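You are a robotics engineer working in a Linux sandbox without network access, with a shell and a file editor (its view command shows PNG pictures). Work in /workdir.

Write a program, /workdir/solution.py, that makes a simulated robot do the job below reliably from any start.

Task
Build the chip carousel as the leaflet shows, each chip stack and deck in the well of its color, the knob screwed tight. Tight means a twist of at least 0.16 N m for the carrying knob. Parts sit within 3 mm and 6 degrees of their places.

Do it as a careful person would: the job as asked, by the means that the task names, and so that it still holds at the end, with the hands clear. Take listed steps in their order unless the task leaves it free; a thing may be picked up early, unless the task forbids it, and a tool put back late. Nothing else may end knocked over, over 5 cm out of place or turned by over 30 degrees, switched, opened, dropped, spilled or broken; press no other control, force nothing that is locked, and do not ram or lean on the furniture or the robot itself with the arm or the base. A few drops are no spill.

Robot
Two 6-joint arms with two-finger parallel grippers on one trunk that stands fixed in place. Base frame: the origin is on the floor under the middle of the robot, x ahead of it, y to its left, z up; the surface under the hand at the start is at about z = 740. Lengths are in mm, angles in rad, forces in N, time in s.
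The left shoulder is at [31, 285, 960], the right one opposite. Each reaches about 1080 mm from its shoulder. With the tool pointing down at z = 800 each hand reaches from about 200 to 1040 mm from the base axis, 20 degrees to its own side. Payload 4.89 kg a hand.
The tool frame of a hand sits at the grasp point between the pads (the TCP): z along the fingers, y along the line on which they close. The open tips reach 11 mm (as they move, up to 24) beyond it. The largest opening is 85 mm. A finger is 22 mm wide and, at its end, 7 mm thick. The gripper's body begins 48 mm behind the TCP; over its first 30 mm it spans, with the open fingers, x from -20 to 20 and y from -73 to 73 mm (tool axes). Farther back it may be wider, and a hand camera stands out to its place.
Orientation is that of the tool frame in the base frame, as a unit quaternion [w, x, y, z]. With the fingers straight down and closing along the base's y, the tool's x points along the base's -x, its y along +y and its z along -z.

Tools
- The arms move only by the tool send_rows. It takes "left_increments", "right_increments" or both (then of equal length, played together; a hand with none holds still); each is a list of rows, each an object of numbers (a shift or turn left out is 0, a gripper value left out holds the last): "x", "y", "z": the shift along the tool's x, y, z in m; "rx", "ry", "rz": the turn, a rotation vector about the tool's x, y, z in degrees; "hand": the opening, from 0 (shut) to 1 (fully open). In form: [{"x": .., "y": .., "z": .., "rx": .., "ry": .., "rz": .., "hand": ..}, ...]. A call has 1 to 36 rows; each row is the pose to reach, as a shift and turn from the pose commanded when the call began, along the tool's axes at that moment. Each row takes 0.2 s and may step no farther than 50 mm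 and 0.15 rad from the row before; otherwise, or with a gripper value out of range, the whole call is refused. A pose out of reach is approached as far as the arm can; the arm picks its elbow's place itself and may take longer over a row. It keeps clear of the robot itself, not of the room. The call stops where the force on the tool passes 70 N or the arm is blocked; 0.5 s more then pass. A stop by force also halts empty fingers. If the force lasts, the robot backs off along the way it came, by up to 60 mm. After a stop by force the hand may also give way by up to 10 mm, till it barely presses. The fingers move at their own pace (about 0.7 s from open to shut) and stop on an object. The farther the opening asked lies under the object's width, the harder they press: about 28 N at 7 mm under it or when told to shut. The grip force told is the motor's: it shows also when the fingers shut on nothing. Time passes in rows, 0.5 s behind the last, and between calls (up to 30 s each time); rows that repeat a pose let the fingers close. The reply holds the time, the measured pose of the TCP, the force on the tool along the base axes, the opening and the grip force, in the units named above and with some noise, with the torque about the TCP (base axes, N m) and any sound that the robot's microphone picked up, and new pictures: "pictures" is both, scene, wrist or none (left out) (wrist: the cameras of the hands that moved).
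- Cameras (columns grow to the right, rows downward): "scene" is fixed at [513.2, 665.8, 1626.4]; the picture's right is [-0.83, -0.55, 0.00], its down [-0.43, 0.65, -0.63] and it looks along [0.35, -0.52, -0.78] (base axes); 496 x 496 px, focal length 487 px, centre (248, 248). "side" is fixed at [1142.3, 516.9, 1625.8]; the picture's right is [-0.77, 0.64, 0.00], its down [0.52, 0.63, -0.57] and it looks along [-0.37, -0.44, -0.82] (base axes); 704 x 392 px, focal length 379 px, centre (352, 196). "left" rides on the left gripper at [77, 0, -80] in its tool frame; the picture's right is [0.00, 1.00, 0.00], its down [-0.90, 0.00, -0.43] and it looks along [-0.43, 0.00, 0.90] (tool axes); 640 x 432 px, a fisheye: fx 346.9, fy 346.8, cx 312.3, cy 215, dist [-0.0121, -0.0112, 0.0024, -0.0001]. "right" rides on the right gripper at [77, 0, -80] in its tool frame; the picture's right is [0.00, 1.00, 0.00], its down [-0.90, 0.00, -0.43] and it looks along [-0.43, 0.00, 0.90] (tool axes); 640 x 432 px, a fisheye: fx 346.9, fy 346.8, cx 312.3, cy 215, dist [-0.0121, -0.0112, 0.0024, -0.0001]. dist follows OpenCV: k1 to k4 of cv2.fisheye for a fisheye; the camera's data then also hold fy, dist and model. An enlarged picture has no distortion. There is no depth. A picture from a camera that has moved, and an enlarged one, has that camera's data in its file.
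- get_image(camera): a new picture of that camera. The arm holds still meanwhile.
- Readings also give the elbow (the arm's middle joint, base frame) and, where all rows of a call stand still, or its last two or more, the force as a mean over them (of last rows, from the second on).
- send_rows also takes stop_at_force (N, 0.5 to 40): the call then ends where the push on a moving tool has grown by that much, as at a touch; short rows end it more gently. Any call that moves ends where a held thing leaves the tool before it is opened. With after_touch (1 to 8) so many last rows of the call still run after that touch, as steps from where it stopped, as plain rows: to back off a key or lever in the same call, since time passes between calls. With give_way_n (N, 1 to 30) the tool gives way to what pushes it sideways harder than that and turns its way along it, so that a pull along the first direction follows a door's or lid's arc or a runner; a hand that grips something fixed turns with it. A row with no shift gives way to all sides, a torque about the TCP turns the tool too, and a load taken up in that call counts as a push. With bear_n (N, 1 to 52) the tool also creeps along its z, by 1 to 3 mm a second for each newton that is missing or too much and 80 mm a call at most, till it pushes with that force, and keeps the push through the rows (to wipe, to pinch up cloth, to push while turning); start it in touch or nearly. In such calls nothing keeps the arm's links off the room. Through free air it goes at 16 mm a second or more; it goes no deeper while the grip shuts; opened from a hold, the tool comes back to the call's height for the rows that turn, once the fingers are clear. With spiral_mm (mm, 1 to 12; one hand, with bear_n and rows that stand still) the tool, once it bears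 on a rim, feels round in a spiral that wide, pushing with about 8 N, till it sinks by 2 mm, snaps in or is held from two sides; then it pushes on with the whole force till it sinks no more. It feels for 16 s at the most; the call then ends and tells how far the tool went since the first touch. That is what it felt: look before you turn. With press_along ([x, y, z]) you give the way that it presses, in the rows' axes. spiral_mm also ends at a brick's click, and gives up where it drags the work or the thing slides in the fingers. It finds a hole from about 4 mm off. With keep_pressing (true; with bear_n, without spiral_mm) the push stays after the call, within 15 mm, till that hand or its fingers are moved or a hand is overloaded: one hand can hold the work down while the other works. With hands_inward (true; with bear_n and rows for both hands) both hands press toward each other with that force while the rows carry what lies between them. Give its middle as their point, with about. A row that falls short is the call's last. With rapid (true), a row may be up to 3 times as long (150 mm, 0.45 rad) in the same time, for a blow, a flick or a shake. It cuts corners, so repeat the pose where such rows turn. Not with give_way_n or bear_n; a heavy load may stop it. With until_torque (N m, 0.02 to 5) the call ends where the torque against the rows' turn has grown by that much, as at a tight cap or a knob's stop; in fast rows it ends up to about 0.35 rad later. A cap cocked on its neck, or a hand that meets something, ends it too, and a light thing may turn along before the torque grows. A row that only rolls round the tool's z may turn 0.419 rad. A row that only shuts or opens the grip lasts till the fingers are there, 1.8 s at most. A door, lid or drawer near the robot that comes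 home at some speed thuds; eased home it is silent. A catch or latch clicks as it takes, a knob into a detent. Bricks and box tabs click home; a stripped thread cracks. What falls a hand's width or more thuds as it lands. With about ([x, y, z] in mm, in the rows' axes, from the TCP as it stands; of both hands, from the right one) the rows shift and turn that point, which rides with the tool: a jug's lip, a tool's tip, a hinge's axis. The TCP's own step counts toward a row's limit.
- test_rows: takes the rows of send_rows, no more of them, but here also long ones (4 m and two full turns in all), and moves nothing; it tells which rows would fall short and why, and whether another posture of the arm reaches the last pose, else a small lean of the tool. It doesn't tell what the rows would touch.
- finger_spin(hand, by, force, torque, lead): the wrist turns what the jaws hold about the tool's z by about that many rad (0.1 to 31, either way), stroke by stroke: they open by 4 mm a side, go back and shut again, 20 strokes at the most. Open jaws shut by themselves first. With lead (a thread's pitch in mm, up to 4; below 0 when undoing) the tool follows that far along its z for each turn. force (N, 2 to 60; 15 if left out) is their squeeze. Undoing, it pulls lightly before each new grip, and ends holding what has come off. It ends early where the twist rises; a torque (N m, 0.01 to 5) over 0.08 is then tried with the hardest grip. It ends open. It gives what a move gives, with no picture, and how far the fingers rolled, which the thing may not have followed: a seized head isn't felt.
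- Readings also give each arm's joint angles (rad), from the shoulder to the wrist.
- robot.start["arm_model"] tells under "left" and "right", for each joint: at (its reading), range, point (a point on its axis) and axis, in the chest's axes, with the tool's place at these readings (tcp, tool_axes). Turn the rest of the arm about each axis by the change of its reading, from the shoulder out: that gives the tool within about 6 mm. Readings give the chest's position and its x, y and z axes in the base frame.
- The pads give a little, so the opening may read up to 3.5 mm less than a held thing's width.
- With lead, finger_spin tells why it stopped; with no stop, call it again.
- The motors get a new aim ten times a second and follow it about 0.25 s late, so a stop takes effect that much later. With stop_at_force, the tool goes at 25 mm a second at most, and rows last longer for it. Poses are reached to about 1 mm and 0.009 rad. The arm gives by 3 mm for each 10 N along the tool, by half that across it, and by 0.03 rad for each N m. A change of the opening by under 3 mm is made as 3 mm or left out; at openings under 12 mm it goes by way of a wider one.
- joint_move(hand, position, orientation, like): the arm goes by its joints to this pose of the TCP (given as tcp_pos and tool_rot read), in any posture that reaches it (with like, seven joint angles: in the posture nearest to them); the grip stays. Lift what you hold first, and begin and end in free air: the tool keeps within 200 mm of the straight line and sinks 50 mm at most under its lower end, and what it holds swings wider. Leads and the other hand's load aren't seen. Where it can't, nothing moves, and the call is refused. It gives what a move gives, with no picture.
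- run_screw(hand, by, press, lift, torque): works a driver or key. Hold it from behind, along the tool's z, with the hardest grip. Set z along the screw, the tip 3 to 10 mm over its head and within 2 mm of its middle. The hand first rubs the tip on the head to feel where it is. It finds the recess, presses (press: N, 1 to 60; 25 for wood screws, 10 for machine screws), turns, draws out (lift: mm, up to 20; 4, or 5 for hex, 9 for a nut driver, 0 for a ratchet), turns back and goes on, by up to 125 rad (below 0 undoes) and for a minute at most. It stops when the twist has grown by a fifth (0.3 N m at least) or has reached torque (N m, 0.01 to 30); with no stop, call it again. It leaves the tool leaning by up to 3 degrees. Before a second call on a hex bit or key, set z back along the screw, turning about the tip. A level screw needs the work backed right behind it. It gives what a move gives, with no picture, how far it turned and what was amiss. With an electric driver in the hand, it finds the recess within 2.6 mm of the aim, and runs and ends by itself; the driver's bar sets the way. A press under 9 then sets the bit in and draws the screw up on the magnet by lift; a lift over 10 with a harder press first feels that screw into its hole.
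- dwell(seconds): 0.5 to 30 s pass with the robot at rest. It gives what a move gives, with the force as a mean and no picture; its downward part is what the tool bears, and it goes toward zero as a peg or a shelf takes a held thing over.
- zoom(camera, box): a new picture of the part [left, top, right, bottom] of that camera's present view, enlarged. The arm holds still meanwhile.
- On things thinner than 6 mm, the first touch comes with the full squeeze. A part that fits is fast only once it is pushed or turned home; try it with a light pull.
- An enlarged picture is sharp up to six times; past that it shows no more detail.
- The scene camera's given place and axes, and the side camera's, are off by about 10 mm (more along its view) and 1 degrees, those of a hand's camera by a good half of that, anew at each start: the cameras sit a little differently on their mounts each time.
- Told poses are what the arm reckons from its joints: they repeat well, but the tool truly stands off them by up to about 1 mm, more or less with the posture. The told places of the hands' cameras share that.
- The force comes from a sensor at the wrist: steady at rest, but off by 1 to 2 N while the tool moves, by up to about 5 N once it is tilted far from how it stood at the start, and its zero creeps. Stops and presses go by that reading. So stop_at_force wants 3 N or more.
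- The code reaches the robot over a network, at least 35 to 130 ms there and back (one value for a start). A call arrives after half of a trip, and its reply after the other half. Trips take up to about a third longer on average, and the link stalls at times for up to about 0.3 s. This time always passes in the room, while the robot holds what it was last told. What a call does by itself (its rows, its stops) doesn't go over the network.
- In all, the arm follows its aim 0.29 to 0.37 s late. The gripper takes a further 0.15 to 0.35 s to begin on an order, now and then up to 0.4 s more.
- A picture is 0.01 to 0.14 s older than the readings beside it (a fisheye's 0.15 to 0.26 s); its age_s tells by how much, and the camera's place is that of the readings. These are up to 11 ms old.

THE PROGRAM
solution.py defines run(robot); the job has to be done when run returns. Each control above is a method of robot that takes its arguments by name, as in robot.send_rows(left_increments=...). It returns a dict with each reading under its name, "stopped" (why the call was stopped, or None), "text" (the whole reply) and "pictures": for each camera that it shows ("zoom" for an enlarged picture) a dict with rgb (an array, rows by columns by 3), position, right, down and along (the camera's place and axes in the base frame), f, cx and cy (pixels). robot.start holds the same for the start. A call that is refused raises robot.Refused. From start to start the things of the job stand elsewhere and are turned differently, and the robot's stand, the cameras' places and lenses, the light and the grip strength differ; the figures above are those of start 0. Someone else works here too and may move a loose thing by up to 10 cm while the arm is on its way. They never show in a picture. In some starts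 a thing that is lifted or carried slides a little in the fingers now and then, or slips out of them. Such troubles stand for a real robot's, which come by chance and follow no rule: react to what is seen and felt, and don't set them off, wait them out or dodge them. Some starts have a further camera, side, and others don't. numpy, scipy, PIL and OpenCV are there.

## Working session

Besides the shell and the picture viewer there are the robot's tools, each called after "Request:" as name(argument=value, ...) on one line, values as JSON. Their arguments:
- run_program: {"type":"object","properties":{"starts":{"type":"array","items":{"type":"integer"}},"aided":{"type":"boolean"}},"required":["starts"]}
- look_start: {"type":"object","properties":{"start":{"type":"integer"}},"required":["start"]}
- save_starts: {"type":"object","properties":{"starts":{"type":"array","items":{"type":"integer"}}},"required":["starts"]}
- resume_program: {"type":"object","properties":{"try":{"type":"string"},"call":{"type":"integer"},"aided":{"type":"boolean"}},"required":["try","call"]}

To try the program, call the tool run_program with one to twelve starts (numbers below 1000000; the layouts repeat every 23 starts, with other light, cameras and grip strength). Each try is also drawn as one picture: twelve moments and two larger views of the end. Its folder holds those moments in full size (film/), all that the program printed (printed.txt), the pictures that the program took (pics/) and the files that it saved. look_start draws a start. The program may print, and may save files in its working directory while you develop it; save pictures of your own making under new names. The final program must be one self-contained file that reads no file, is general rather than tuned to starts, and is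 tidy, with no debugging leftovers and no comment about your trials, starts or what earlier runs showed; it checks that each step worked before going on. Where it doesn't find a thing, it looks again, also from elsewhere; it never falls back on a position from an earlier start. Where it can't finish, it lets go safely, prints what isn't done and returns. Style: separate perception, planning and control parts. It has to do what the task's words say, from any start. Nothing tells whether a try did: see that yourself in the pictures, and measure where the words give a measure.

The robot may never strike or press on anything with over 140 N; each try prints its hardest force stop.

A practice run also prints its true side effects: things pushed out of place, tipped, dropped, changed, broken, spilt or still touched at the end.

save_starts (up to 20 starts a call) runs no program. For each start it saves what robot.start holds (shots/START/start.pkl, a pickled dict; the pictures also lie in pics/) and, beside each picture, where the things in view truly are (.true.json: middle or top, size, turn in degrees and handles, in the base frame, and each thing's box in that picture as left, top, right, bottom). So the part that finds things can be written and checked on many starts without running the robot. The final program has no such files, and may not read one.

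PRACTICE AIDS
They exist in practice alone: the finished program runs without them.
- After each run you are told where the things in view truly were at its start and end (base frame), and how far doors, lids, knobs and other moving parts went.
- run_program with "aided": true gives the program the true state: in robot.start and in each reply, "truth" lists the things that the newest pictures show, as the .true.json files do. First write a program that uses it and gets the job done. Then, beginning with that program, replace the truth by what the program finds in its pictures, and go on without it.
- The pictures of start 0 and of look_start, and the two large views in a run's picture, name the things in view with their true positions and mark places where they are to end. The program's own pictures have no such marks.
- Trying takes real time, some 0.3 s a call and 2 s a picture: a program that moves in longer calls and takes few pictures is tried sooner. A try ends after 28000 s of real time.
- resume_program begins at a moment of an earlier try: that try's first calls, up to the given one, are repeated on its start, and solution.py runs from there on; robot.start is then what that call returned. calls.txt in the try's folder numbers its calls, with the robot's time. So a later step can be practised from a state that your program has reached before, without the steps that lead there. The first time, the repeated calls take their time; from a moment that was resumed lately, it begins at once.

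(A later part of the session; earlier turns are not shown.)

```bash
cd /workdir; ls; ls src dev; wc -l src/*; cat dev/build.sh
```

```text
__pycache__
dev
pics
runs
shots
solution.py
src
start0
tmp
dev:
base.py
build.sh
collect.py
data.py
ed.py
meas.py
mont.py
replay.py
summ.py
trace.py

src:
a_geometry.py
b_shapes.py
c1_fit.py
c2_find.py
d1_kinematics.py
d2_plan.py
e_control.py
f_job.py
  155 src/a_geometry.py
  331 src/b_shapes.py
  208 src/c1_fit.py
  233 src/c2_find.py
   64 src/d1_kinematics.py
  373 src/d2_plan.py
  128 src/e_control.py
  392 src/f_job.py
 1884 total
#!/bin/bash
cd /workdir; cat src/*.py > solution.py; [ "$1" = final ] || cat dev/trace.py >> solution.py; python3 -m py_compile solution.py && wc -l solution.py
```

```bash
cd /workdir; cat src/f_job.py
```

```text
# ======================================================================================================
# The job
# ======================================================================================================

class Job:
    """Looks, plans and acts, part after part, and checks each step before it takes the next."""

    ATTEMPTS, TIGHT, PITCH = 10, 0.25, 1.25

    def __init__(self, robot):
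        readings = dict(robot.start)
        self.hands = {side: Hand(robot, side, readings) for side in SIDES}
        self.scene, self.active = Scene(), self.hands["right"]
        self.planner = self.taken_from = None

    # ---------------------------------------------------------------------------------------- travelling

    def reach(self, hand, opening=None):
        """The room for a hand and its load, with the other arm where it stands."""
        other = self.hands["left" if hand.side == "right" else "right"]
        solids = self.scene.solids(hand.part) + arm_solids(other.arm, other.tool)
        if opening:
            return Reach(hand.arm, solids, opening)
        if hand.part:
            return Reach(hand.arm, solids, hand.opening, carry(hand.hold, hand.part.shape.skin[::3]))
        return Reach(hand.arm, solids, hand.opening)

    def go(self, hand, goal):
        if gap_between(hand.tool, goal)[0] > 1:
            path = self.reach(hand).route(hand.tool, goal)
            if path is None:
                raise Trouble(f"the {hand.side} arm has no clear way")
            hand.move(path)

    def use(self, hand):
        """Park the other arm."""
        for other in self.hands.values():
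            if other is not hand and gap_between(other.tool, PARKED[other.side])[0] > 15:
                self.go(other, PARKED[other.side])
        self.active = hand

    def go_look(self, points, about, avoid=()):
        """Bring a camera to where it shows the points, which belong to the part about; returns its hand."""
        target, options = points.mean(axis=0), []
        for hand in [self.active] if self.active.part else self.hands.values():
            riding = finger_solids(hand.opening)
            if hand.part:
                riding += [solid.moved(hand.hold) for solid in hand.part.shape.solids]
                tools = sidelong_poses(hand.tool, target)
                costs = np.linalg.norm(tools[:, :3, 3] - target, axis=1) / 250
            else:
                tools, distance, lean = camera_poses(target, [250, 320, 400, 500], [0.15, 0.4, 0.65, 0.9],
                                                     np.arange(-np.pi, np.pi, 0.35))
                costs = distance / 250 + (lean - 0.4) ** 2 + 0.8 * (hand is not self.active)
            reach = self.reach(hand) if hand is self.active else Reach(hand.arm, self.scene.solids(), hand.opening)
            found = viewpoint(reach, hand.tool, tools, costs, points, self.scene.solids(about, hand.part), riding, avoid)
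            options += [(*found, hand)] if found else []
        if not options:
            raise Trouble("there is no place from which to see it")
        tool, _, hand = min(options, key=lambda option: option[1])
        self.use(hand)
        self.go(hand, tool)
        return hand

    # ---------------------------------------------------------------------------------------- looking

    def tour(self, hand, tools):
        """Go to each of the poses to which there is a clear way."""
        self.use(hand)
        for tool in tools:
            path = self.reach(hand).route(hand.tool, tool)
            if path is not None:
                hand.move(path)
                yield tool

    def survey(self, hand, turns):
        return [hand.picture() for _ in self.tour(hand, survey_poses(hand.side, turns))]

    def calibrate(self, hand, views):
        """Find out how a hand's camera sits, by circling a part that its survey shows; returns whether it did."""
        for part in self.scene.parts:
            part.frame = None
        identify_all([ToneMap(view) for view in views], self.scene, self.scene.parts)
        handy = hand.arm.base + [560, -150 * SIDES[hand.side], -200]
        targets = [part for part in self.scene.loose if part.frame is not None and part.shape in (DRUM, STACK)]
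        for part in sorted(targets, key=lambda p: np.linalg.norm(p.middle - handy) - 150 * (p.shape is DRUM))[:3]:
            blockers, points = self.scene.solids(part), part.middle + 1.25 * (part.outline - part.middle)
            close_ups = [hand.close_up(points) for _ in self.tour(hand, orbit(self.reach(hand), part.middle))]
            if len(close_ups) > 4:
                frame = fit_mount(close_ups, part.shape, part.frame, blockers)
                supports = [fit_pose([view], part.shape, on_table(part.shape, frame, 0.3, 0.003, 0.2), blockers)[1]
                            for view in close_ups]
                if np.sort(supports)[1] > 0.5:
                    return True
                hand.mount.frame = CAMERA_MOUNT
        return False

    def take_stock(self):
        """Calibrate the cameras and find every part."""
        views = []
        for hand in (self.hands["right"], self.hands["left"]):
            for turns in range(3):
                own = self.survey(hand, turns)
                if self.calibrate(hand, own):
                    break
            views += own
        for part in self.scene.parts:
            part.frame = None
        identify_all([ToneMap(view) for view in views], self.scene, self.scene.parts)
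        self.find_missing(self.scene.carousel)
        centres = np.float32([part.middle[:2] for part in [self.scene.carousel, *self.scene.loose] if part.frame is not None])
        self.planner = Planner([hand.arm for hand in self.hands.values()], cv2.convexHull(centres)[:, 0])

    def find_missing(self, wanted):
        """Look for the parts whose places aren't known. One that was sought in vain waits until it is wanted."""
        for part in [self.scene.carousel, *self.scene.loose]:
            if part.frame is None and (part is wanted or not part.was_sought):
                part.was_sought = not self.find(part)
        if self.scene.carousel.frame is None:
            raise DeadEnd("the carousel isn't to be seen")

    def find(self, part):
        """Look for a part in its seat, round where it was last, then everywhere; returns whether it was found."""
        scene, last_at, maps, tried = self.scene, part.last_at, [], []
        if part in scene.step and last_at is not None and scene.is_over_carousel(last_at):
            hand = self.go_look(carry(scene.carousel.frame @ seat_of(part).frame, part.shape.skin[::4]), part)
            self.measure(hand, scene.carousel, 3.0)
            if self.is_seated(hand, part):
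                return True
        for turns in range(0 if last_at is not None else 3, 5):
            if turns < 3:
                hand = self.go_look(last_at * [1, 1, 0] + ring(12) * 90 + (TABLE_Z + 20) * UP, part, tried)
                tried.append(hand.tool)
                maps, area = maps + [ToneMap(hand.picture(), scene.leaflet.solids)], last_at[:2] + [[-170], [170]]
            else:
                hands = sorted(self.hands.values(), key=lambda hand: hand is not self.active)
                views = [view for hand in hands for view in self.survey(hand, turns + 1)]
                maps, area = [ToneMap(view, scene.leaflet.solids) for view in views], WORK_AREA
            part.frame = identify(maps, part, scene.solids(part), area)
            if part.frame is not None and self.inspect(part):
                return True
        return False

    def inspect(self, part):
        """Measure a part from close by; returns whether it's there. A stack's top is the top of its label."""
        tried = []
        for _ in range(3):
            hand = self.go_look(part.outline, part, tried)
            tried.append(hand.tool)
            view = hand.close_up(part.middle + 1.2 * (part.outline - part.middle))
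            frame, support, count = fit_resting(view, part.shape, part.frame, 5.0, self.scene.solids(part), True)
            if count < 30:
                continue
            if support < 0.5:
                break
            lead = label_lead(view, frame) if part.shape is STACK else 1.0
            part.frame, part.is_inspected = frame @ pose(OVERTURNED if lead < 0 else np.eye(3)), True
            if abs(lead) > 0.1:
                break
        if not part.is_inspected:
            part.lose()
        return part.is_inspected

    def measure(self, hand, part, shift):
        """Refine a resting part's pose from where the hand is; returns whether enough of it shows."""
        view = hand.close_up(part.outline)
        frame, support, count = fit_resting(view, part.shape, part.frame, shift, self.scene.solids(part))
        if count >= 30 and support < 0.45:
            part.lose()
            raise Trouble(f"the {part.name} isn't where it was")
        if count >= 30:
            part.frame = frame
        return count >= 30

    def measure_hold(self, hand):
        """Refine how the held part lies between the fingers."""
        view = hand.close_up(hand.part.outline)
        frame, support, count = fit_held(view, hand.part.shape, hand.hold)
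        if count > 20 and support > 0.45:
            hand.hold = inverse(view.tool) @ frame
            hand.part.frame = hand.tool @ hand.hold

    def glance(self, hand, but):
        """Make sure that the other loose parts in view are where they were."""
        view = hand.picture()
        gone = [part for part in self.scene.loose
                if part is not but and part.frame is not None and is_gone(view, part, self.scene.solids(part))]
        for part in gone:
            part.lose()
        if gone:
            raise Trouble(f"the {gone[0].name} isn't where it was")

    # ---------------------------------------------------------------------------------------- handling

    def pick(self, hand, part, transfer):
        """Come down over a part, correcting by what the camera shows, grip it and lift it."""
        part.frame, grasp = transfer.start, inverse(transfer.start) @ transfer.pick
        self.use(hand)
        hand.open_to(open_for(transfer.grip.width))
        self.go(hand, shifted(transfer.pick, transfer.pick_rise * UP))
        self.glance(hand, part)
        self.measure(hand, part, 3.0)
        if gap_between(part.frame, transfer.start)[0] > 8 or gap_between(part.frame, transfer.start)[1] > 0.15:
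            raise Trouble("it lies otherwise than planned for")
        hand.glide(shifted(part.frame @ grasp, transfer.pick_rise * UP))
        if hand.feel_to(shifted(part.frame @ grasp, 2 * UP), 4.0):
            part.is_inspected = False
            raise Trouble("the fingers met something on their way down")
        self.measure(hand, part, 1.5)
        if gap_between(part.frame @ grasp, hand.tool)[0] > 7:
            raise Trouble("it lies otherwise than planned for")
        hand.feel_to(part.frame @ grasp, 2.0)
        hand.grip(part, transfer.grip.width)
        self.taken_from = part.frame
        hand.glide(shifted(hand.tool, transfer.pick_rise * UP), 12.0)

    def aim(self, hand, ends, entry, costs=0.0):
        """Which of the end poses the hand can bring its part to, as it holds it now."""
        choice = placement(self.reach(hand, open_for(hand.width)), hand.part.shape, hand.hold, ends, entry, hand.tool, costs)
        if choice is None:
            raise Trouble("the hand has no room to set it down as it holds it")
        return choice

    def let_go(self, hand, part, clear=0.0):
        """Open the fingers and go straight up, past the part's top and at least as far as would lift it to a height."""
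        rise = max(part.shape.top(part.frame) + 55 - hand.tool[2, 3], clear - part.shape.bottom(part.frame), 50)
        hand.open_to(open_for(hand.width))
        hand.glide(shifted(hand.tool, rise * UP), 12.0)

    def set_down(self, hand, end):
        """Stand or lay the held part on the table."""
        part = hand.part
        self.go(hand, hand.over(end, TABLE_Z + 35))
        self.glance(hand, part)
        for _ in range(3):
            self.measure_hold(hand)
            self.aim(hand, end[None], TABLE_Z + 20)
            hand.glide(hand.over(end, TABLE_Z + 25))
            if not hand.feel_to(hand.over(end, TABLE_Z + 8), 4.0):
                hand.feel_to(hand.over(end, TABLE_Z - 4), 0.8)
            if part.shape.bottom(part.frame) < TABLE_Z + 2.5:
                part.frame = end
                return self.let_go(hand, part)
            hand.glide(hand.over(end, TABLE_Z + 35), 8.0)
        raise Trouble("something lies in the way on the table")

    def line_up(self, hand, end):
        """Bring the held part to just above the rim of its guide, by sight; returns the pose that it is to take."""
        carousel, seat, hover = self.scene.carousel, seat_of(hand.part), TABLE_Z + SPINDLE_TOP + 25
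        self.go(hand, hand.over(end, hover))
        if not self.measure(hand, carousel, 3.0):
            self.measure(self.go_look(carousel.outline, carousel), carousel, 3.0)
            self.go(hand, hand.over(end, hover))
        self.measure_hold(hand)
        choice = self.aim(hand, seat.ends(carousel.frame), TABLE_Z + SPINDLE_TOP)
        self.go(hand, hand.over(seat.ends(carousel.frame)[choice], hover))
        if hand.feel_to(hand.over(seat.ends(carousel.frame)[choice], TABLE_Z + seat.entry + 12), 5.0):
            raise Trouble("it met something above its seat")
        self.measure(hand, carousel, 1.5)
        self.measure_hold(hand)
        end = seat.ends(carousel.frame)[choice]
        self.aim(hand, end[None], TABLE_Z + seat.entry)
        hand.glide(hand.over(end, TABLE_Z + seat.entry + 8))
        return end

    def lower_home(self, hand, end, entry):
        """Lower the held part past the rim of its guide, feeling round where it catches."""
        part, floor = hand.part, hand.part.shape.bottom(end)
        for _ in range(3):
            for height, step in ((entry - 8, 1.0), (floor + 6, 4.0), (floor - 4, 0.8)):
                if height < part.shape.bottom(part.frame) and hand.feel_to(hand.over(end, height), step):
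                    break
            if part.shape.bottom(part.frame) > floor + 2:
                self.measure_hold(hand)
            if part.shape.bottom(part.frame) < floor + 2:
                return
            hand.feel_for_hole()
            end = shifted(end, (part.frame - end)[:3, 3] * [1, 1, 0])
        raise Trouble(f"it stuck {part.shape.bottom(part.frame) - floor:.0f} mm above its seat")

    def screw(self, hand, end, entry):
        """Set the knob on the thread and turn it till it is tight."""
        hand.feel_to(hand.over(end, entry - 8), 0.8)
        for _ in range(6):
            if hand.spin(self.PITCH, self.TIGHT):
                return
        raise DeadEnd("the knob doesn't get tight")

    def is_seated(self, hand, part):
        """Look whether a part sits in its place on the carousel, and if so make it a member."""
        carousel, seat = self.scene.carousel, seat_of(part)
        expected = carousel.frame @ seat.frame
        if part.shape is DRUM:
            expected = turned_by_colour([ToneMap(hand.picture())], expected)
        view = hand.close_up(carry(expected, part.shape.skin))
        frame, support, count = fit_seated(view, part.shape, expected, carousel.solids)
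        if support < 0.5 or count < 20 or gap_between(frame, expected)[0] > 5:
            return False
        part.frame = frame
        self.scene.join(part, seat.frame)
        return True

    def set_in(self, hand, end):
        """Set the held part in its place on the carousel, let go, and look that it sits there."""
        part, entry = hand.part, TABLE_Z + seat_of(hand.part).entry
        end = self.line_up(hand, end)
        (self.screw if part.shape is KNOB else self.lower_home)(hand, end, entry)
        part.frame = end
        self.let_go(hand, part, TABLE_Z + SPINDLE_TOP + 25)
        if not self.is_seated(hand, part):
            part.lose()
            raise Trouble("it doesn't sit in its place")

    def back_off(self):
        """After a trouble, go straight up; a part that is still held goes back onto the table as it was taken."""
        hand, rise = self.active, 50.0
        if hand.part and self.scene.is_over_carousel(hand.part.middle):
            rise = max(TABLE_Z + SPINDLE_TOP + 25 - hand.part.shape.bottom(hand.part.frame), 0)
        hand.follow(straight(hand.tool, shifted(hand.tool, rise * UP), 8.0))
        if hand.part:
            rest = shifted(self.taken_from, -self.taken_from[:3, 3] * [1, 1, 0] - TABLE_Z * UP)
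            ends, costs = self.planner.table_ends(hand.part.shape, rest[None], self.scene.solids(hand.part), self.taken_from[:3, 3])
            self.set_down(hand, ends[self.aim(hand, ends, TABLE_Z + 20, costs)])

    def choose(self, part):
        """The part to move next on the way to setting one in, with its transfer; that is None if there is no way."""
        for other in self.scene.under_drum() if part.shape is DRUM else ():
            if other.is_inspected or self.inspect(other):
                for transfer in self.planner.aside(other, self.scene.solids(other)):
                    return other, transfer
        return part, self.planner.next_transfer(part, part.frame, self.scene.carousel.frame, self.scene.solids(part))

    def carry_out(self, part, transfer):
        hand = self.hands[transfer.side]
        try:
            self.pick(hand, part, transfer)
            (self.set_in if transfer.is_final else self.set_down)(hand, transfer.end)
        except Trouble:
            part.setbacks.append(transfer)
            raise

    def install(self, part):
        """Take a part to its seat, by way of the table where the grip has to change; returns whether it's there."""
        is_troubled = False
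        for _ in range(self.ATTEMPTS):
            try:
                if is_troubled:
                    self.back_off()
                is_troubled = False
                if part.frame is not None and not part.is_inspected:
                    self.inspect(part)
                self.find_missing(part)
                if part in self.scene.loose and part.frame is not None:
                    mover, transfer = self.choose(part)
                    if transfer is None:
                        break
                    self.carry_out(mover, transfer)
                if part not in self.scene.loose or part.frame is None:
                    break
            except Trouble as trouble:
                print(f"{part.name}: {trouble}")
                is_troubled = True
        if is_troubled:
            self.back_off()
        return part not in self.scene.loose

    def build(self):
        self.take_stock()
        while self.scene.loose:
            if not any(self.install(part) for part in self.scene.step):
                raise DeadEnd(f"found no way to set in the {self.scene.step[0].name}")

    def withdraw(self):
        """Go up, set down what is still held, and take both hands away."""
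        for _ in range(3):
            with contextlib.suppress(Trouble):
                self.back_off()
            if not self.active.part:
                return self.use(None)


def run(robot):
    job = Job(robot)
    for step in (job.build, job.withdraw):
        try:
            step()
        except (Trouble, DeadEnd, robot.Refused) as reason:
            print(f"Stopped: {reason}")
    left = [part.name for part in job.scene.loose]
    print("Not done: " + ", ".join(left) if left else "The carousel is built and its knob is tight.")
```

```bash
cd /workdir; cat src/a_geometry.py src/b_shapes.py
```

```text
"""Build the chip carousel: ball race, drum, decks, chip stacks, cover and knob, in the leaflet's order.

The file has six parts: geometry, the parts' shapes, perception, planning, control and the job.
Lengths are in mm, angles in rad, forces in N; a pose is a 4 x 4 matrix in the base frame.
"""
import contextlib
import itertools
import math
from dataclasses import dataclass, replace
from functools import cached_property, lru_cache

import cv2
import numpy as np
from scipy.spatial.transform import Rotation

# ======================================================================================================
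# Geometry
# ======================================================================================================

TABLE_Z = 740.0
UP = np.array([0.0, 0.0, 1.0])
TOOL_DOWN = np.diag([-1.0, 1.0, -1.0])


def turn(vector):
    """The rotation matrix of a rotation vector (or of an array of them)."""
    return Rotation.from_rotvec(np.reshape(vector, (-1, 3))).as_matrix().reshape(np.shape(vector) + (3,))


def turn_vector(matrix):
    return Rotation.from_matrix(np.reshape(matrix, (-1, 3, 3))).as_rotvec().reshape(np.shape(matrix)[:-1])


def yawed(angle):
    return turn(np.multiply.outer(angle, UP))


def pose(rotation=np.eye(3), place=(0.0, 0.0, 0.0)):
    rotation, place = np.asarray(rotation, float), np.asarray(place, float)
    result = np.zeros(np.broadcast_shapes(rotation.shape[:-2], place.shape[:-1]) + (4, 4))
    result[..., :3, :3], result[..., :3, 3], result[..., 3, 3] = rotation, place, 1.0
    return result


def inverse(frame):
    return np.linalg.inv(frame)


def shifted(frame, shift):
    """The pose moved along the base axes."""
    return pose(frame[..., :3, :3], frame[..., :3, 3] + shift)


def carry(frame, points):
    """Points given in a frame (or in each of many frames), in the frame's parent."""
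    return np.asarray(points, float) @ np.swapaxes(frame[..., :3, :3], -1, -2) + frame[..., None, :3, 3]


def unit(vector):
    return vector / (np.linalg.norm(vector, axis=-1, keepdims=True) + 1e-12)


def dot(a, b):
    return np.sum(a * b, axis=-1)


def aligned(a, b):
    """The least rotation that takes direction a to direction b."""
    axis = np.cross(a, b)
    return turn(unit(axis) * math.atan2(np.linalg.norm(axis), np.dot(a, b)))


def gap_between(a, b):
    """Distance and angle between two poses."""
    return np.linalg.norm(a[:3, 3] - b[:3, 3]), np.linalg.norm(turn_vector(a[:3, :3].T @ b[:3, :3]))


def ring(count, start=0.0):
    """Unit vectors evenly spread round the z axis."""
    angle = start + np.arange(count) * 2 * np.pi / count
    return np.stack([np.cos(angle), np.sin(angle), np.zeros(count)], axis=-1)


def grid(*axes):
    return np.stack(np.meshgrid(*axes, indexing="ij"), axis=-1).reshape(-1, len(axes))


class Solid:
    """A box, or a cylinder along its own z, given by its middle's pose and its half sizes."""

    def __init__(self, frame, half, is_round):
        self.frame, self.half, self.is_round = frame, np.asarray(half, float), is_round

    def moved(self, frame):
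        return Solid(frame @ self.frame, self.half, self.is_round)

    @cached_property
    def bounds(self):
        """The lowest and highest corner of an upright box round the solid."""
        reach = np.abs(self.frame[:3, :3]) @ self.half
        return self.frame[:3, 3] - reach, self.frame[:3, 3] + reach

    def heights(self, frames):
        """The solid's lowest and highest z when it is moved by each of the frames."""
        x, y, z, middle = np.moveaxis((frames @ self.frame)[..., 2, :], -1, 0)
        flat = np.hypot(x, y) * self.half[0] if self.is_round else np.abs(x) * self.half[0] + np.abs(y) * self.half[1]
        return middle - flat - np.abs(z) * self.half[2], middle + flat + np.abs(z) * self.half[2]

    def local(self, points):
        return (points - self.frame[:3, 3]) @ self.frame[:3, :3]

    def distance(self, points):
        """Signed distance from the surface."""
        p = np.abs(self.local(points))
        if self.is_round:
            excess = [np.hypot(p[..., 0], p[..., 1]) - self.half[0], p[..., 2] - self.half[2]]
        else:
            excess = [p[..., i] - self.half[i] for i in range(3)]
        outside = np.sqrt(sum(np.maximum(e, 0) ** 2 for e in excess))
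        return outside + np.minimum(np.maximum.reduce(excess), 0)

    def hides(self, eye, points, grown=0.0):
        """Whether the solid, grown by a margin, cuts the lines from the eye to the points."""
        start, half = self.local(eye), self.half + grown
        way = self.local(points) - start + 1e-9
        near, far = np.zeros(way.shape[:-1]), np.ones(way.shape[:-1])
        for i in [2] if self.is_round else range(3):
            a, b = (-half[i] - start[i]) / way[..., i], (half[i] - start[i]) / way[..., i]
            near, far = np.maximum(near, np.minimum(a, b)), np.minimum(far, np.maximum(a, b))
        if self.is_round:
            square, middle = dot(way[..., :2], way[..., :2]), -way[..., :2] @ start[:2]
            root = np.sqrt(np.maximum(middle ** 2 - square * (start[:2] @ start[:2] - half[0] ** 2), 0))
            near, far = np.maximum(near, (middle - root) / square), np.minimum(far, (middle + root) / square)
        return near < far

    def skin(self, spacing):
        """Points on the surface."""
        x, y, z = (np.linspace(-h, h, 2 + int(2 * h / spacing)) for h in self.half)
        if self.is_round:
            rim = ring(max(8, int(2 * np.pi * self.half[0] / spacing))) * self.half[0]
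            disc = grid(x, y, z[[0, -1]])
            points = np.vstack([rim + h * UP for h in z] + [disc[np.hypot(disc[:, 0], disc[:, 1]) < self.half[0]]])
        else:
            points = grid(x, y, z)
            points = points[(np.abs(points) > self.half - 1e-6).any(axis=1)]
        return carry(self.frame, points)


def cylinder(radius, low, high, at=(0.0, 0.0)):
    return Solid(pose(place=[at[0], at[1], (low + high) / 2]), [radius, radius, (high - low) / 2], True)


def box(low, high):
    low, high = np.array(low, float), np.array(high, float)
    return Solid(pose(place=(low + high) / 2), np.abs(high - low) / 2, False)


# ======================================================================================================
# Shapes of the parts and of the hand
# ======================================================================================================

LIGHTER, DARKER, ANY = np.full(3, 3 ** -0.5), np.full(3, -3 ** -0.5), np.zeros(3)
WARMER = np.array([0.8, 0.3, -0.52])
X_AXIS, Y_AXIS = np.eye(3)[:2]


def edge_table(points, along, across, contrast=ANY, wall=ANY):
    """Points on an edge, each with the edge's direction, the way across it, and how the colour before the
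    edge differs from that behind it. With a wall's normal, a point counts only where that wall faces the camera."""
    return np.stack(np.broadcast_arrays(points, along, across, contrast, wall), axis=1).astype(float)


def circle(radius, z, contrast=ANY, at=(0.0, 0.0), facing=0.0, across=None):
    out = ring(int(np.clip(radius * 2.5, 16, 90)), 0.1)
    return edge_table(out * radius + [at[0], at[1], z], np.cross(UP, out), out if across is None else across,
                      contrast, out * facing)


def line(a, b, across, contrast=ANY, spacing=4.0):
    a, b = np.array(a, float), np.array(b, float)
    count = max(5, int(np.linalg.norm(b - a) / spacing))
    return edge_table(a + np.outer((np.arange(count) + 1) / (count + 1), b - a), unit(b - a), across, contrast)


def rectangle(half_x, half_y, z, contrast=ANY, at=(0.0, 0.0)):
    corners = np.array([[1, 1, 0], [-1, 1, 0], [-1, -1, 0], [1, -1, 0]]) * [half_x, half_y, 0] + [at[0], at[1], z]
    return np.vstack([line(a, b, np.cross(unit(b - a), UP), contrast)
                      for a, b in zip(corners, np.roll(corners, -1, axis=0))])


def printed(half_across, half_up, normal, contrast):
    """A rectangle printed on an upright face of a deck, which counts where that face is turned to the camera."""
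    normal = np.array(normal, float)
    axes = np.stack([np.cross(UP, normal), UP, normal])
    table = rectangle(half_across, half_up, np.abs(normal) @ DECK_HALF, contrast)
    table[:, :3], table[:, 4] = table[:, :3] @ axes, normal
    return table


@dataclass
class Patch:
    """Points on a surface, with its normals, that should show a tone ("own": the part's colour) or lack it."""
    tone: str
    points: np.ndarray
    normals: np.ndarray
    wanted: bool = True


def disc(tone, radii, z, count=10, wanted=True, at=(0.0, 0.0), normal=UP):
    points = np.vstack([ring(count, i) * r + [at[0], at[1], z] for i, r in enumerate(radii)])
    return Patch(tone, points, normal + 0 * points, wanted)


def band(tone, radius, heights, count=10, wanted=True):
    normals = np.vstack([ring(count, i) for i, _ in enumerate(heights)])
    return Patch(tone, normals * radius + np.outer(np.repeat(heights, count), UP), normals, wanted)


@dataclass
class Grip:
    """A place to hold a part: the point between the pads, the closing axis (None: any way round), the width,
    and how far the tips reach past the point. The tips stay above the floor, a height on the upright part."""
    point: tuple
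    axis: object
    width: float
    depth: float
    floor: float = -np.inf


class Shape:
    """A kind of thing: solids for contact and hiding, edges and barrels (radius, low, high) to fit, patches
    to search for, the attitudes in which it rests (upright first) and the grips that it offers."""

    def __init__(self, solids, edges, patches, barrels=(), rests=(), grips=(), is_round=True, period=np.pi):
        self.solids, self.edges, self.patches, self.barrels = solids, np.vstack(edges), patches, barrels
        self.grips, self.is_round, self.period = grips, is_round, period
        self.skin = np.vstack([s.skin(9.0) for s in solids])
        self.middle = (self.skin.min(axis=0) + self.skin.max(axis=0)) / 2
        self.radius = np.linalg.norm(self.skin - self.middle, axis=1).max()
        self.rests = np.array([pose(r, -self.bottom(pose(r)) * UP) for r in [np.eye(3), *rests]])

    def bottom(self, frames):
        return np.min([solid.heights(frames)[0] for solid in self.solids], axis=0)

    def top(self, frames):
        return np.max([solid.heights(frames)[1] for solid in self.solids], axis=0)

    def edges_seen_from(self, eye):
        """The table of edge points that the shape itself doesn't hide from an eye given in its frame."""
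        tables = [self.edges[dot(self.edges[:, 4], eye - self.edges[:, 0]) >= 0]]
        for radius, low, high in self.barrels:
            away = math.hypot(eye[0], eye[1])
            for sign in (-1, 1) if away > 1.5 * radius else ():
                out = yawed(math.atan2(eye[1], eye[0]) + sign * math.acos(radius / away))[:, 0]
                tables.append(line(out * radius + low * UP, out * radius + high * UP, out, ANY, 2.5))
        return self.unhidden(np.vstack(tables), eye)

    def unhidden(self, table, eye):
        for solid in self.solids:
            table = table[~solid.hides(eye, table[:, 0] + 1.5 * unit(eye - table[:, 0]), -0.7)]
        return table


SPINDLE_TOP, FOOT_TOP, RACE_HEIGHT, TUBE_TOP, COVER_HEIGHT = 156.0, 18.0, 10.0, 100.0, 16.0
WELL_RIM, WELL_FLOOR = 34.0, 6.0
WELLS = dict(zip(("white", "red", "blue", "green", "yellow", "black"), ring(6)[:, :2] * 73.9))
SLOTS = {"blue": np.array([0.0, 29.0]), "red": np.array([0.0, -29.0])}
DECK_HALF = np.array([29.2, 9.1, 45.6])
ON_SIDE, ON_FACE, OVERTURNED = turn(Y_AXIS * np.pi / 2), turn(X_AXIS * np.pi / 2), turn(Y_AXIS * np.pi)

FOOT = Shape(
    solids=[cylinder(90, 0, 11), cylinder(55, 0, FOOT_TOP - 1), cylinder(5, 0, 144), cylinder(4, 0, SPINDLE_TOP)],
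    edges=[circle(89.4, 11, DARKER, facing=-1), circle(89.7, 0, DARKER, facing=1)],
    barrels=[(5, 45, 142), (4, 145, 153)],
    patches=[disc("black", (50, 70), 15), disc("black", (83,), 11, 20), disc("plain", (99,), 5, 20)])
RACE = Shape(
    solids=[cylinder(27, 0, RACE_HEIGHT)],
    edges=[circle(26.92, RACE_HEIGHT), circle(26.92, 0, facing=1), circle(5.7, RACE_HEIGHT, DARKER, facing=1)],
    barrels=[(26.92, -1, RACE_HEIGHT + 1)],
    patches=[disc("light", (13, 18), 10), disc("light", (23,), 10, 16), disc("light", (33,), 10, 16, wanted=False),
             disc("light", (1.5,), 10, 3, wanted=False)],
    grips=[Grip((0, 0, 5), None, 54, 11, floor=1.5)])
DRUM = Shape(
    solids=[cylinder(99, 0, WELL_FLOOR), cylinder(11, 0, TUBE_TOP)]
    + [cylinder(24.5, 0, WELL_RIM, at) for at in WELLS.values()]
    + [box([-33.4, y - 13.5, 0], [33.4, y + 13.5, WELL_RIM]) for _, y in SLOTS.values()],
    edges=[circle(98.8, WELL_FLOOR, DARKER, facing=-1), circle(98.8, 0, DARKER, facing=1),
           circle(11.1, TUBE_TOP), circle(5.5, TUBE_TOP - 0.8, DARKER)]
    + [circle(r, WELL_RIM, contrast, at) for at in WELLS.values() for r, contrast in ((24.45, ANY), (22, DARKER))]
    + [rectangle(33.4, 13.5, WELL_RIM, LIGHTER, at) for at in SLOTS.values()],
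    barrels=[(11, 45, 98)],
    patches=[disc("brown", (30, 60), 20), disc("brown", (91,), 6, 24), disc("brown", (112,), 10, 24, wanted=False)],
    grips=[Grip((0, 0, 85), None, 22, 15)], is_round=False, period=0.01)
DECK = Shape(
    solids=[box(-DECK_HALF, DECK_HALF)],
    edges=[rectangle(*DECK_HALF[:2], s * DECK_HALF[2]) for s in (-1, 1)]
    + [line(c - DECK_HALF * UP, c + DECK_HALF * UP, c) for c in grid([-1, 1], [-1, 1], [0]) * DECK_HALF]
    + [edge for s in (-1, 1) for edge in (printed(24.7, 40.75, s * Y_AXIS, LIGHTER), printed(19.8, 34.4, s * Y_AXIS, DARKER),
                                          printed(4.0, 36.75, s * X_AXIS, LIGHTER))],
    patches=[Patch("own", grid(np.linspace(-26, 26, 5), [-9, 9], np.linspace(-42, 42, 5)),
                   grid(np.zeros(5), [-1, 1], np.zeros(5))),
             Patch("own", np.vstack([grid([-29, 29], [-5, 5], np.linspace(-42, 42, 5)),
                                     grid(np.linspace(-26, 26, 5), [-5, 5], [-45, 45])]),
                   np.vstack([grid([-1, 1], [0, 0], np.zeros(5)), grid(np.zeros(5), [0, 0], [-1, 1])])),
             Patch("own", grid([-36, 36], [-14, 14], [-52, 0, 52]), np.zeros((12, 3)), wanted=False)],
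    rests=[ON_FACE, ON_SIDE],
    grips=[Grip((0, 0, z), axis, width, 14) for z in (31, 0) for axis, width in ((X_AXIS, 58.6), (Y_AXIS, 18))],
    is_round=False)
STACK = Shape(
    solids=[cylinder(19.5, -41.5, 41.5)],
    edges=[edge for s in (-1, 1) for edge in (circle(19.9, s * 41.5), circle(11.8, s * 41.5, DARKER),
                                              circle(19.9, s * 38.3, DARKER, facing=1, across=s * UP),
                                              circle(19.95, s * 18.0, LIGHTER, facing=1, across=s * UP))],
    barrels=[(19.92, -41, 41)],
    patches=[band("paper", 19.5, (-14, -8, 8, 14)), band("own", 19.5, (22, 28, 35)),
             band("own", 19.5, (-22, -28, -35)), band("own", 19.5, (-14, 14), wanted=False)],
    rests=[ON_SIDE],
    grips=[Grip((0, 0, 26), None, 39, 14), Grip((0, 0, 10), None, 39, 11), Grip((0, 0, 0), None, 39, 11),
           Grip((0, 0, -10), None, 39, 11)])
COVER = Shape(
    solids=[cylinder(60, 0, 4), cylinder(16, 0, COVER_HEIGHT)],
    edges=[circle(59.8, 4, DARKER, facing=-1), circle(59.8, 0, DARKER, facing=1),
           circle(53.1, 4, WARMER), circle(49.75, 4, -WARMER), circle(16, COVER_HEIGHT)],
    patches=[disc("black", (22, 42), 4), disc("black", (51.4,), 4, 16, wanted=False), disc("dark", (54,), 4, 16),
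             disc("dark", (68,), 2, 16, wanted=False)],
    grips=[Grip((0, 0, 10), None, 32, 11, floor=5.5)])
KNOB = Shape(
    solids=[cylinder(16, 0, 21), cylinder(12, 0, 26)],
    edges=[circle(15.2, 22.1, facing=-1), circle(16, 19.5, facing=1), circle(16, 0), circle(4, 0, DARKER)],
    barrels=[(16, 1, 19)],
    patches=[disc("gold", (6, 12), 23, normal=ANY), band("gold", 15, (4, 14)),
             disc("gold", (25,), 13, wanted=False, normal=ANY)],
    rests=[ON_SIDE, OVERTURNED],
    grips=[Grip((0, 0, 14), None, 32, 11, floor=3.0)], period=2 * np.pi)


def leaflet_shape():
    """The leaflet's board, which leans back from its lower edge; it is known by its darkest drawings."""
    sheet = pose(turn(X_AXIS * math.radians(57.5)))

    def patch(wanted, *spots):
        points = np.vstack([ring(8) * r + [x, y, 0] for x, y, r in spots])
        return Patch("dark", carry(sheet, points), sheet[:3, 2] + 0 * points, wanted)

    return Shape(solids=[box([-212, -2, -120], [212, 316, 0]).moved(sheet)],
                 edges=[circle(34, 0, DARKER, (100, 47)) @ sheet[:3, :3].T], is_round=False, period=np.pi / 3,
                 patches=[patch(True, (100, 47, 14), (100, 47, 30)), patch(True, (-100, 48, 12), (-100, 48, 27)),
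                          patch(True, (-152, 208, 16), (-80, 197, 8), (-15, 197, 8), (50, 222, 20)),
                          patch(False, (100, 47, 45)), patch(False, (-100, 48, 47)),
                          patch(False, (-170, 50, 20), (0, 45, 25), (170, 50, 20), (150, 135, 30))])


LEAFLET = leaflet_shape()
LEAFLET.rests = pose(yawed(-2 * np.pi / 3))[None]


class Assembly(Shape):
    """The carousel as built so far: its members' shapes, each with its pose on the foot."""

    def __init__(self, members):
        self.members = members
        base, seat = max(members, key=lambda member: member[0] is DRUM)
        super().__init__([solid.moved(at) for shape, at in members for solid in shape.solids], [base.edges],
                         [Patch(p.tone, carry(seat, p.points), p.normals, p.wanted) for p in base.patches],
                         is_round=base.is_round, period=base.period)

    def edges_seen_from(self, eye):
        tables = []
        for shape, at in self.members:
            table = shape.edges_seen_from(carry(inverse(at), [eye])[0])
            table[:, [0, 1, 2, 4]] = table[:, [0, 1, 2, 4]] @ at[:3, :3].T
            table[:, 0] += at[:3, 3]
            tables.append(table)
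        return self.unhidden(np.vstack(tables), eye)


CAMERA_MOUNT = pose(turn([0, -math.radians(25.5), 0]) @ yawed(np.pi / 2), [77.0, 0.0, -80.0])
FULL_OPENING = 85.0


def tip_reach(opening):
    """How far the finger tips reach beyond the TCP; they swing forward as they shut."""
    return math.sqrt(57.15 ** 2 - (opening / 2 - 5.2) ** 2) - 32.5


def inner_links(opening):
    """The two links that slant from the palm to the fingers, in the tool frame."""
    ends = np.array([[[0, s * 12.7, -77.5], [0, s * (opening / 2 + 7.5), tip_reach(opening) - 45]] for s in (-1, 1)])
    return [Solid(pose(aligned(UP, b - a), (a + b) / 2), [19.5, 6.0, 28.6], False) for a, b in ends]


def finger_solids(opening):
    """The fingers with their links and the palm, in the tool frame."""
    tip, face = tip_reach(opening), opening / 2
    solids = [box([-20, -45, -100], [20, 45, -47]), *inner_links(opening)]
    for s in (-1, 1):
        solids += [box([-11, s * face, tip - 38], [11, s * (face + 7), tip]),
                   box([-9, s * face, tip - 38], [9, s * (face + 13), tip - 6]),
                   box([-15, s * face, tip - 58], [15, s * (face + 32), tip - 37]),
                   box([-18, s * 5, -95], [18, s * (62 + 0.13 * opening), tip - 56])]
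    return solids


@lru_cache(None)
def hand_points(opening):
    """Points on the hand's surface in the tool frame, each with a radius of allowance as its fourth value."""
    fingers = finger_solids(opening)
    body = [box([-58, -15, -125], [-32, 15, -82]), box([62, -12, -119], [97, 12, -84]), box([35, -12, -150], [75, 12, -110])]
    rows = [(0, 0, z, radius) for z, radius in ((-115, 44), (-140, 44), (-165, 44), (-190, 48), (-215, 50))]
    for solid in fingers + body:
        is_finger = solid.half[0] < 12 and solid in fingers
        points = solid.skin(8.0 if is_finger else 15.0)
        outside = np.min([other.distance(points) for other in fingers], axis=0) > -1
        rows += [(*point, 0.0 if is_finger else 2.0) for point in points[outside]]
    return np.array(rows)


class Part:
    """One thing on the table. Its pose is None while it isn't known; last_at then tells where it was last."""

    def __init__(self, name, shape, colour=None):
        self.name, self.shape, self.colour = name, shape, colour
        self.frame = self.last_at = None
        self.is_inspected = self.was_sought = False
        self.setbacks = []  # the transfers that went wrong

    def lose(self):
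        self.last_at, self.frame, self.is_inspected = self.middle, None, False

    @property
    def outline(self):
        return carry(self.frame, self.shape.skin[::max(1, len(self.shape.skin) // 60)])

    @property
    def solids(self):
        return [] if self.frame is None else [solid.moved(self.frame) for solid in self.shape.solids]

    @property
    def middle(self):
        return carry(self.frame, [self.shape.middle])[0]

    def tone_of(self, patch):
        return self.colour if patch.tone == "own" else patch.tone


class Scene:
    """What is known of the things on the table. The loose parts are listed in the leaflet's order."""

    def __init__(self):
        self.leaflet, self.carousel = Part("leaflet", LEAFLET), Part("carousel", Assembly([(FOOT, pose())]))
        self.loose = [Part("ball race", RACE), Part("drum", DRUM),
                      *(Part(f"{colour} deck", DECK, colour) for colour in SLOTS),
                      *(Part(f"{colour} stack", STACK, colour) for colour in WELLS),
                      Part("cover", COVER), Part("knob", KNOB)]

    @property
    def parts(self):
        return [self.leaflet, self.carousel, *self.loose]

    @property
    def step(self):
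        """The loose parts of the leaflet's next step; those come first that the filled carousel would hem in most."""
        def distance(part):
            return np.inf if part.frame is None or self.carousel.frame is None else gap_between(part.frame, self.carousel.frame)[0]

        return sorted((part for part in self.loose if part.shape is self.loose[0].shape), key=distance)

    def is_over_carousel(self, point):
        return self.carousel.frame is not None and np.linalg.norm((point - self.carousel.middle)[:2]) < 110

    def under_drum(self):
        """The loose parts that the drum's rim would meet on its way down."""
        sweep = cylinder(104, FOOT_TOP + 6, SPINDLE_TOP).moved(self.carousel.frame)
        return [part for part in self.loose if part.shape is not DRUM and part.frame is not None
                and sweep.distance(carry(part.frame, part.shape.skin)).min() < 0]

    def solids(self, *but):
        return [solid for part in self.parts if part not in but for solid in part.solids]

    def join(self, part, seat):
        """Make a part a member of the carousel, whose heading is that of the drum once it has one."""
        if part.shape is DRUM:
            heading = math.atan2(part.frame[1, 0], part.frame[0, 0])
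            self.carousel.frame = pose(yawed(heading), self.carousel.frame[:3, 3])
        self.loose.remove(part)
        self.carousel.shape = Assembly([*self.carousel.shape.members, (part.shape, seat)])
```

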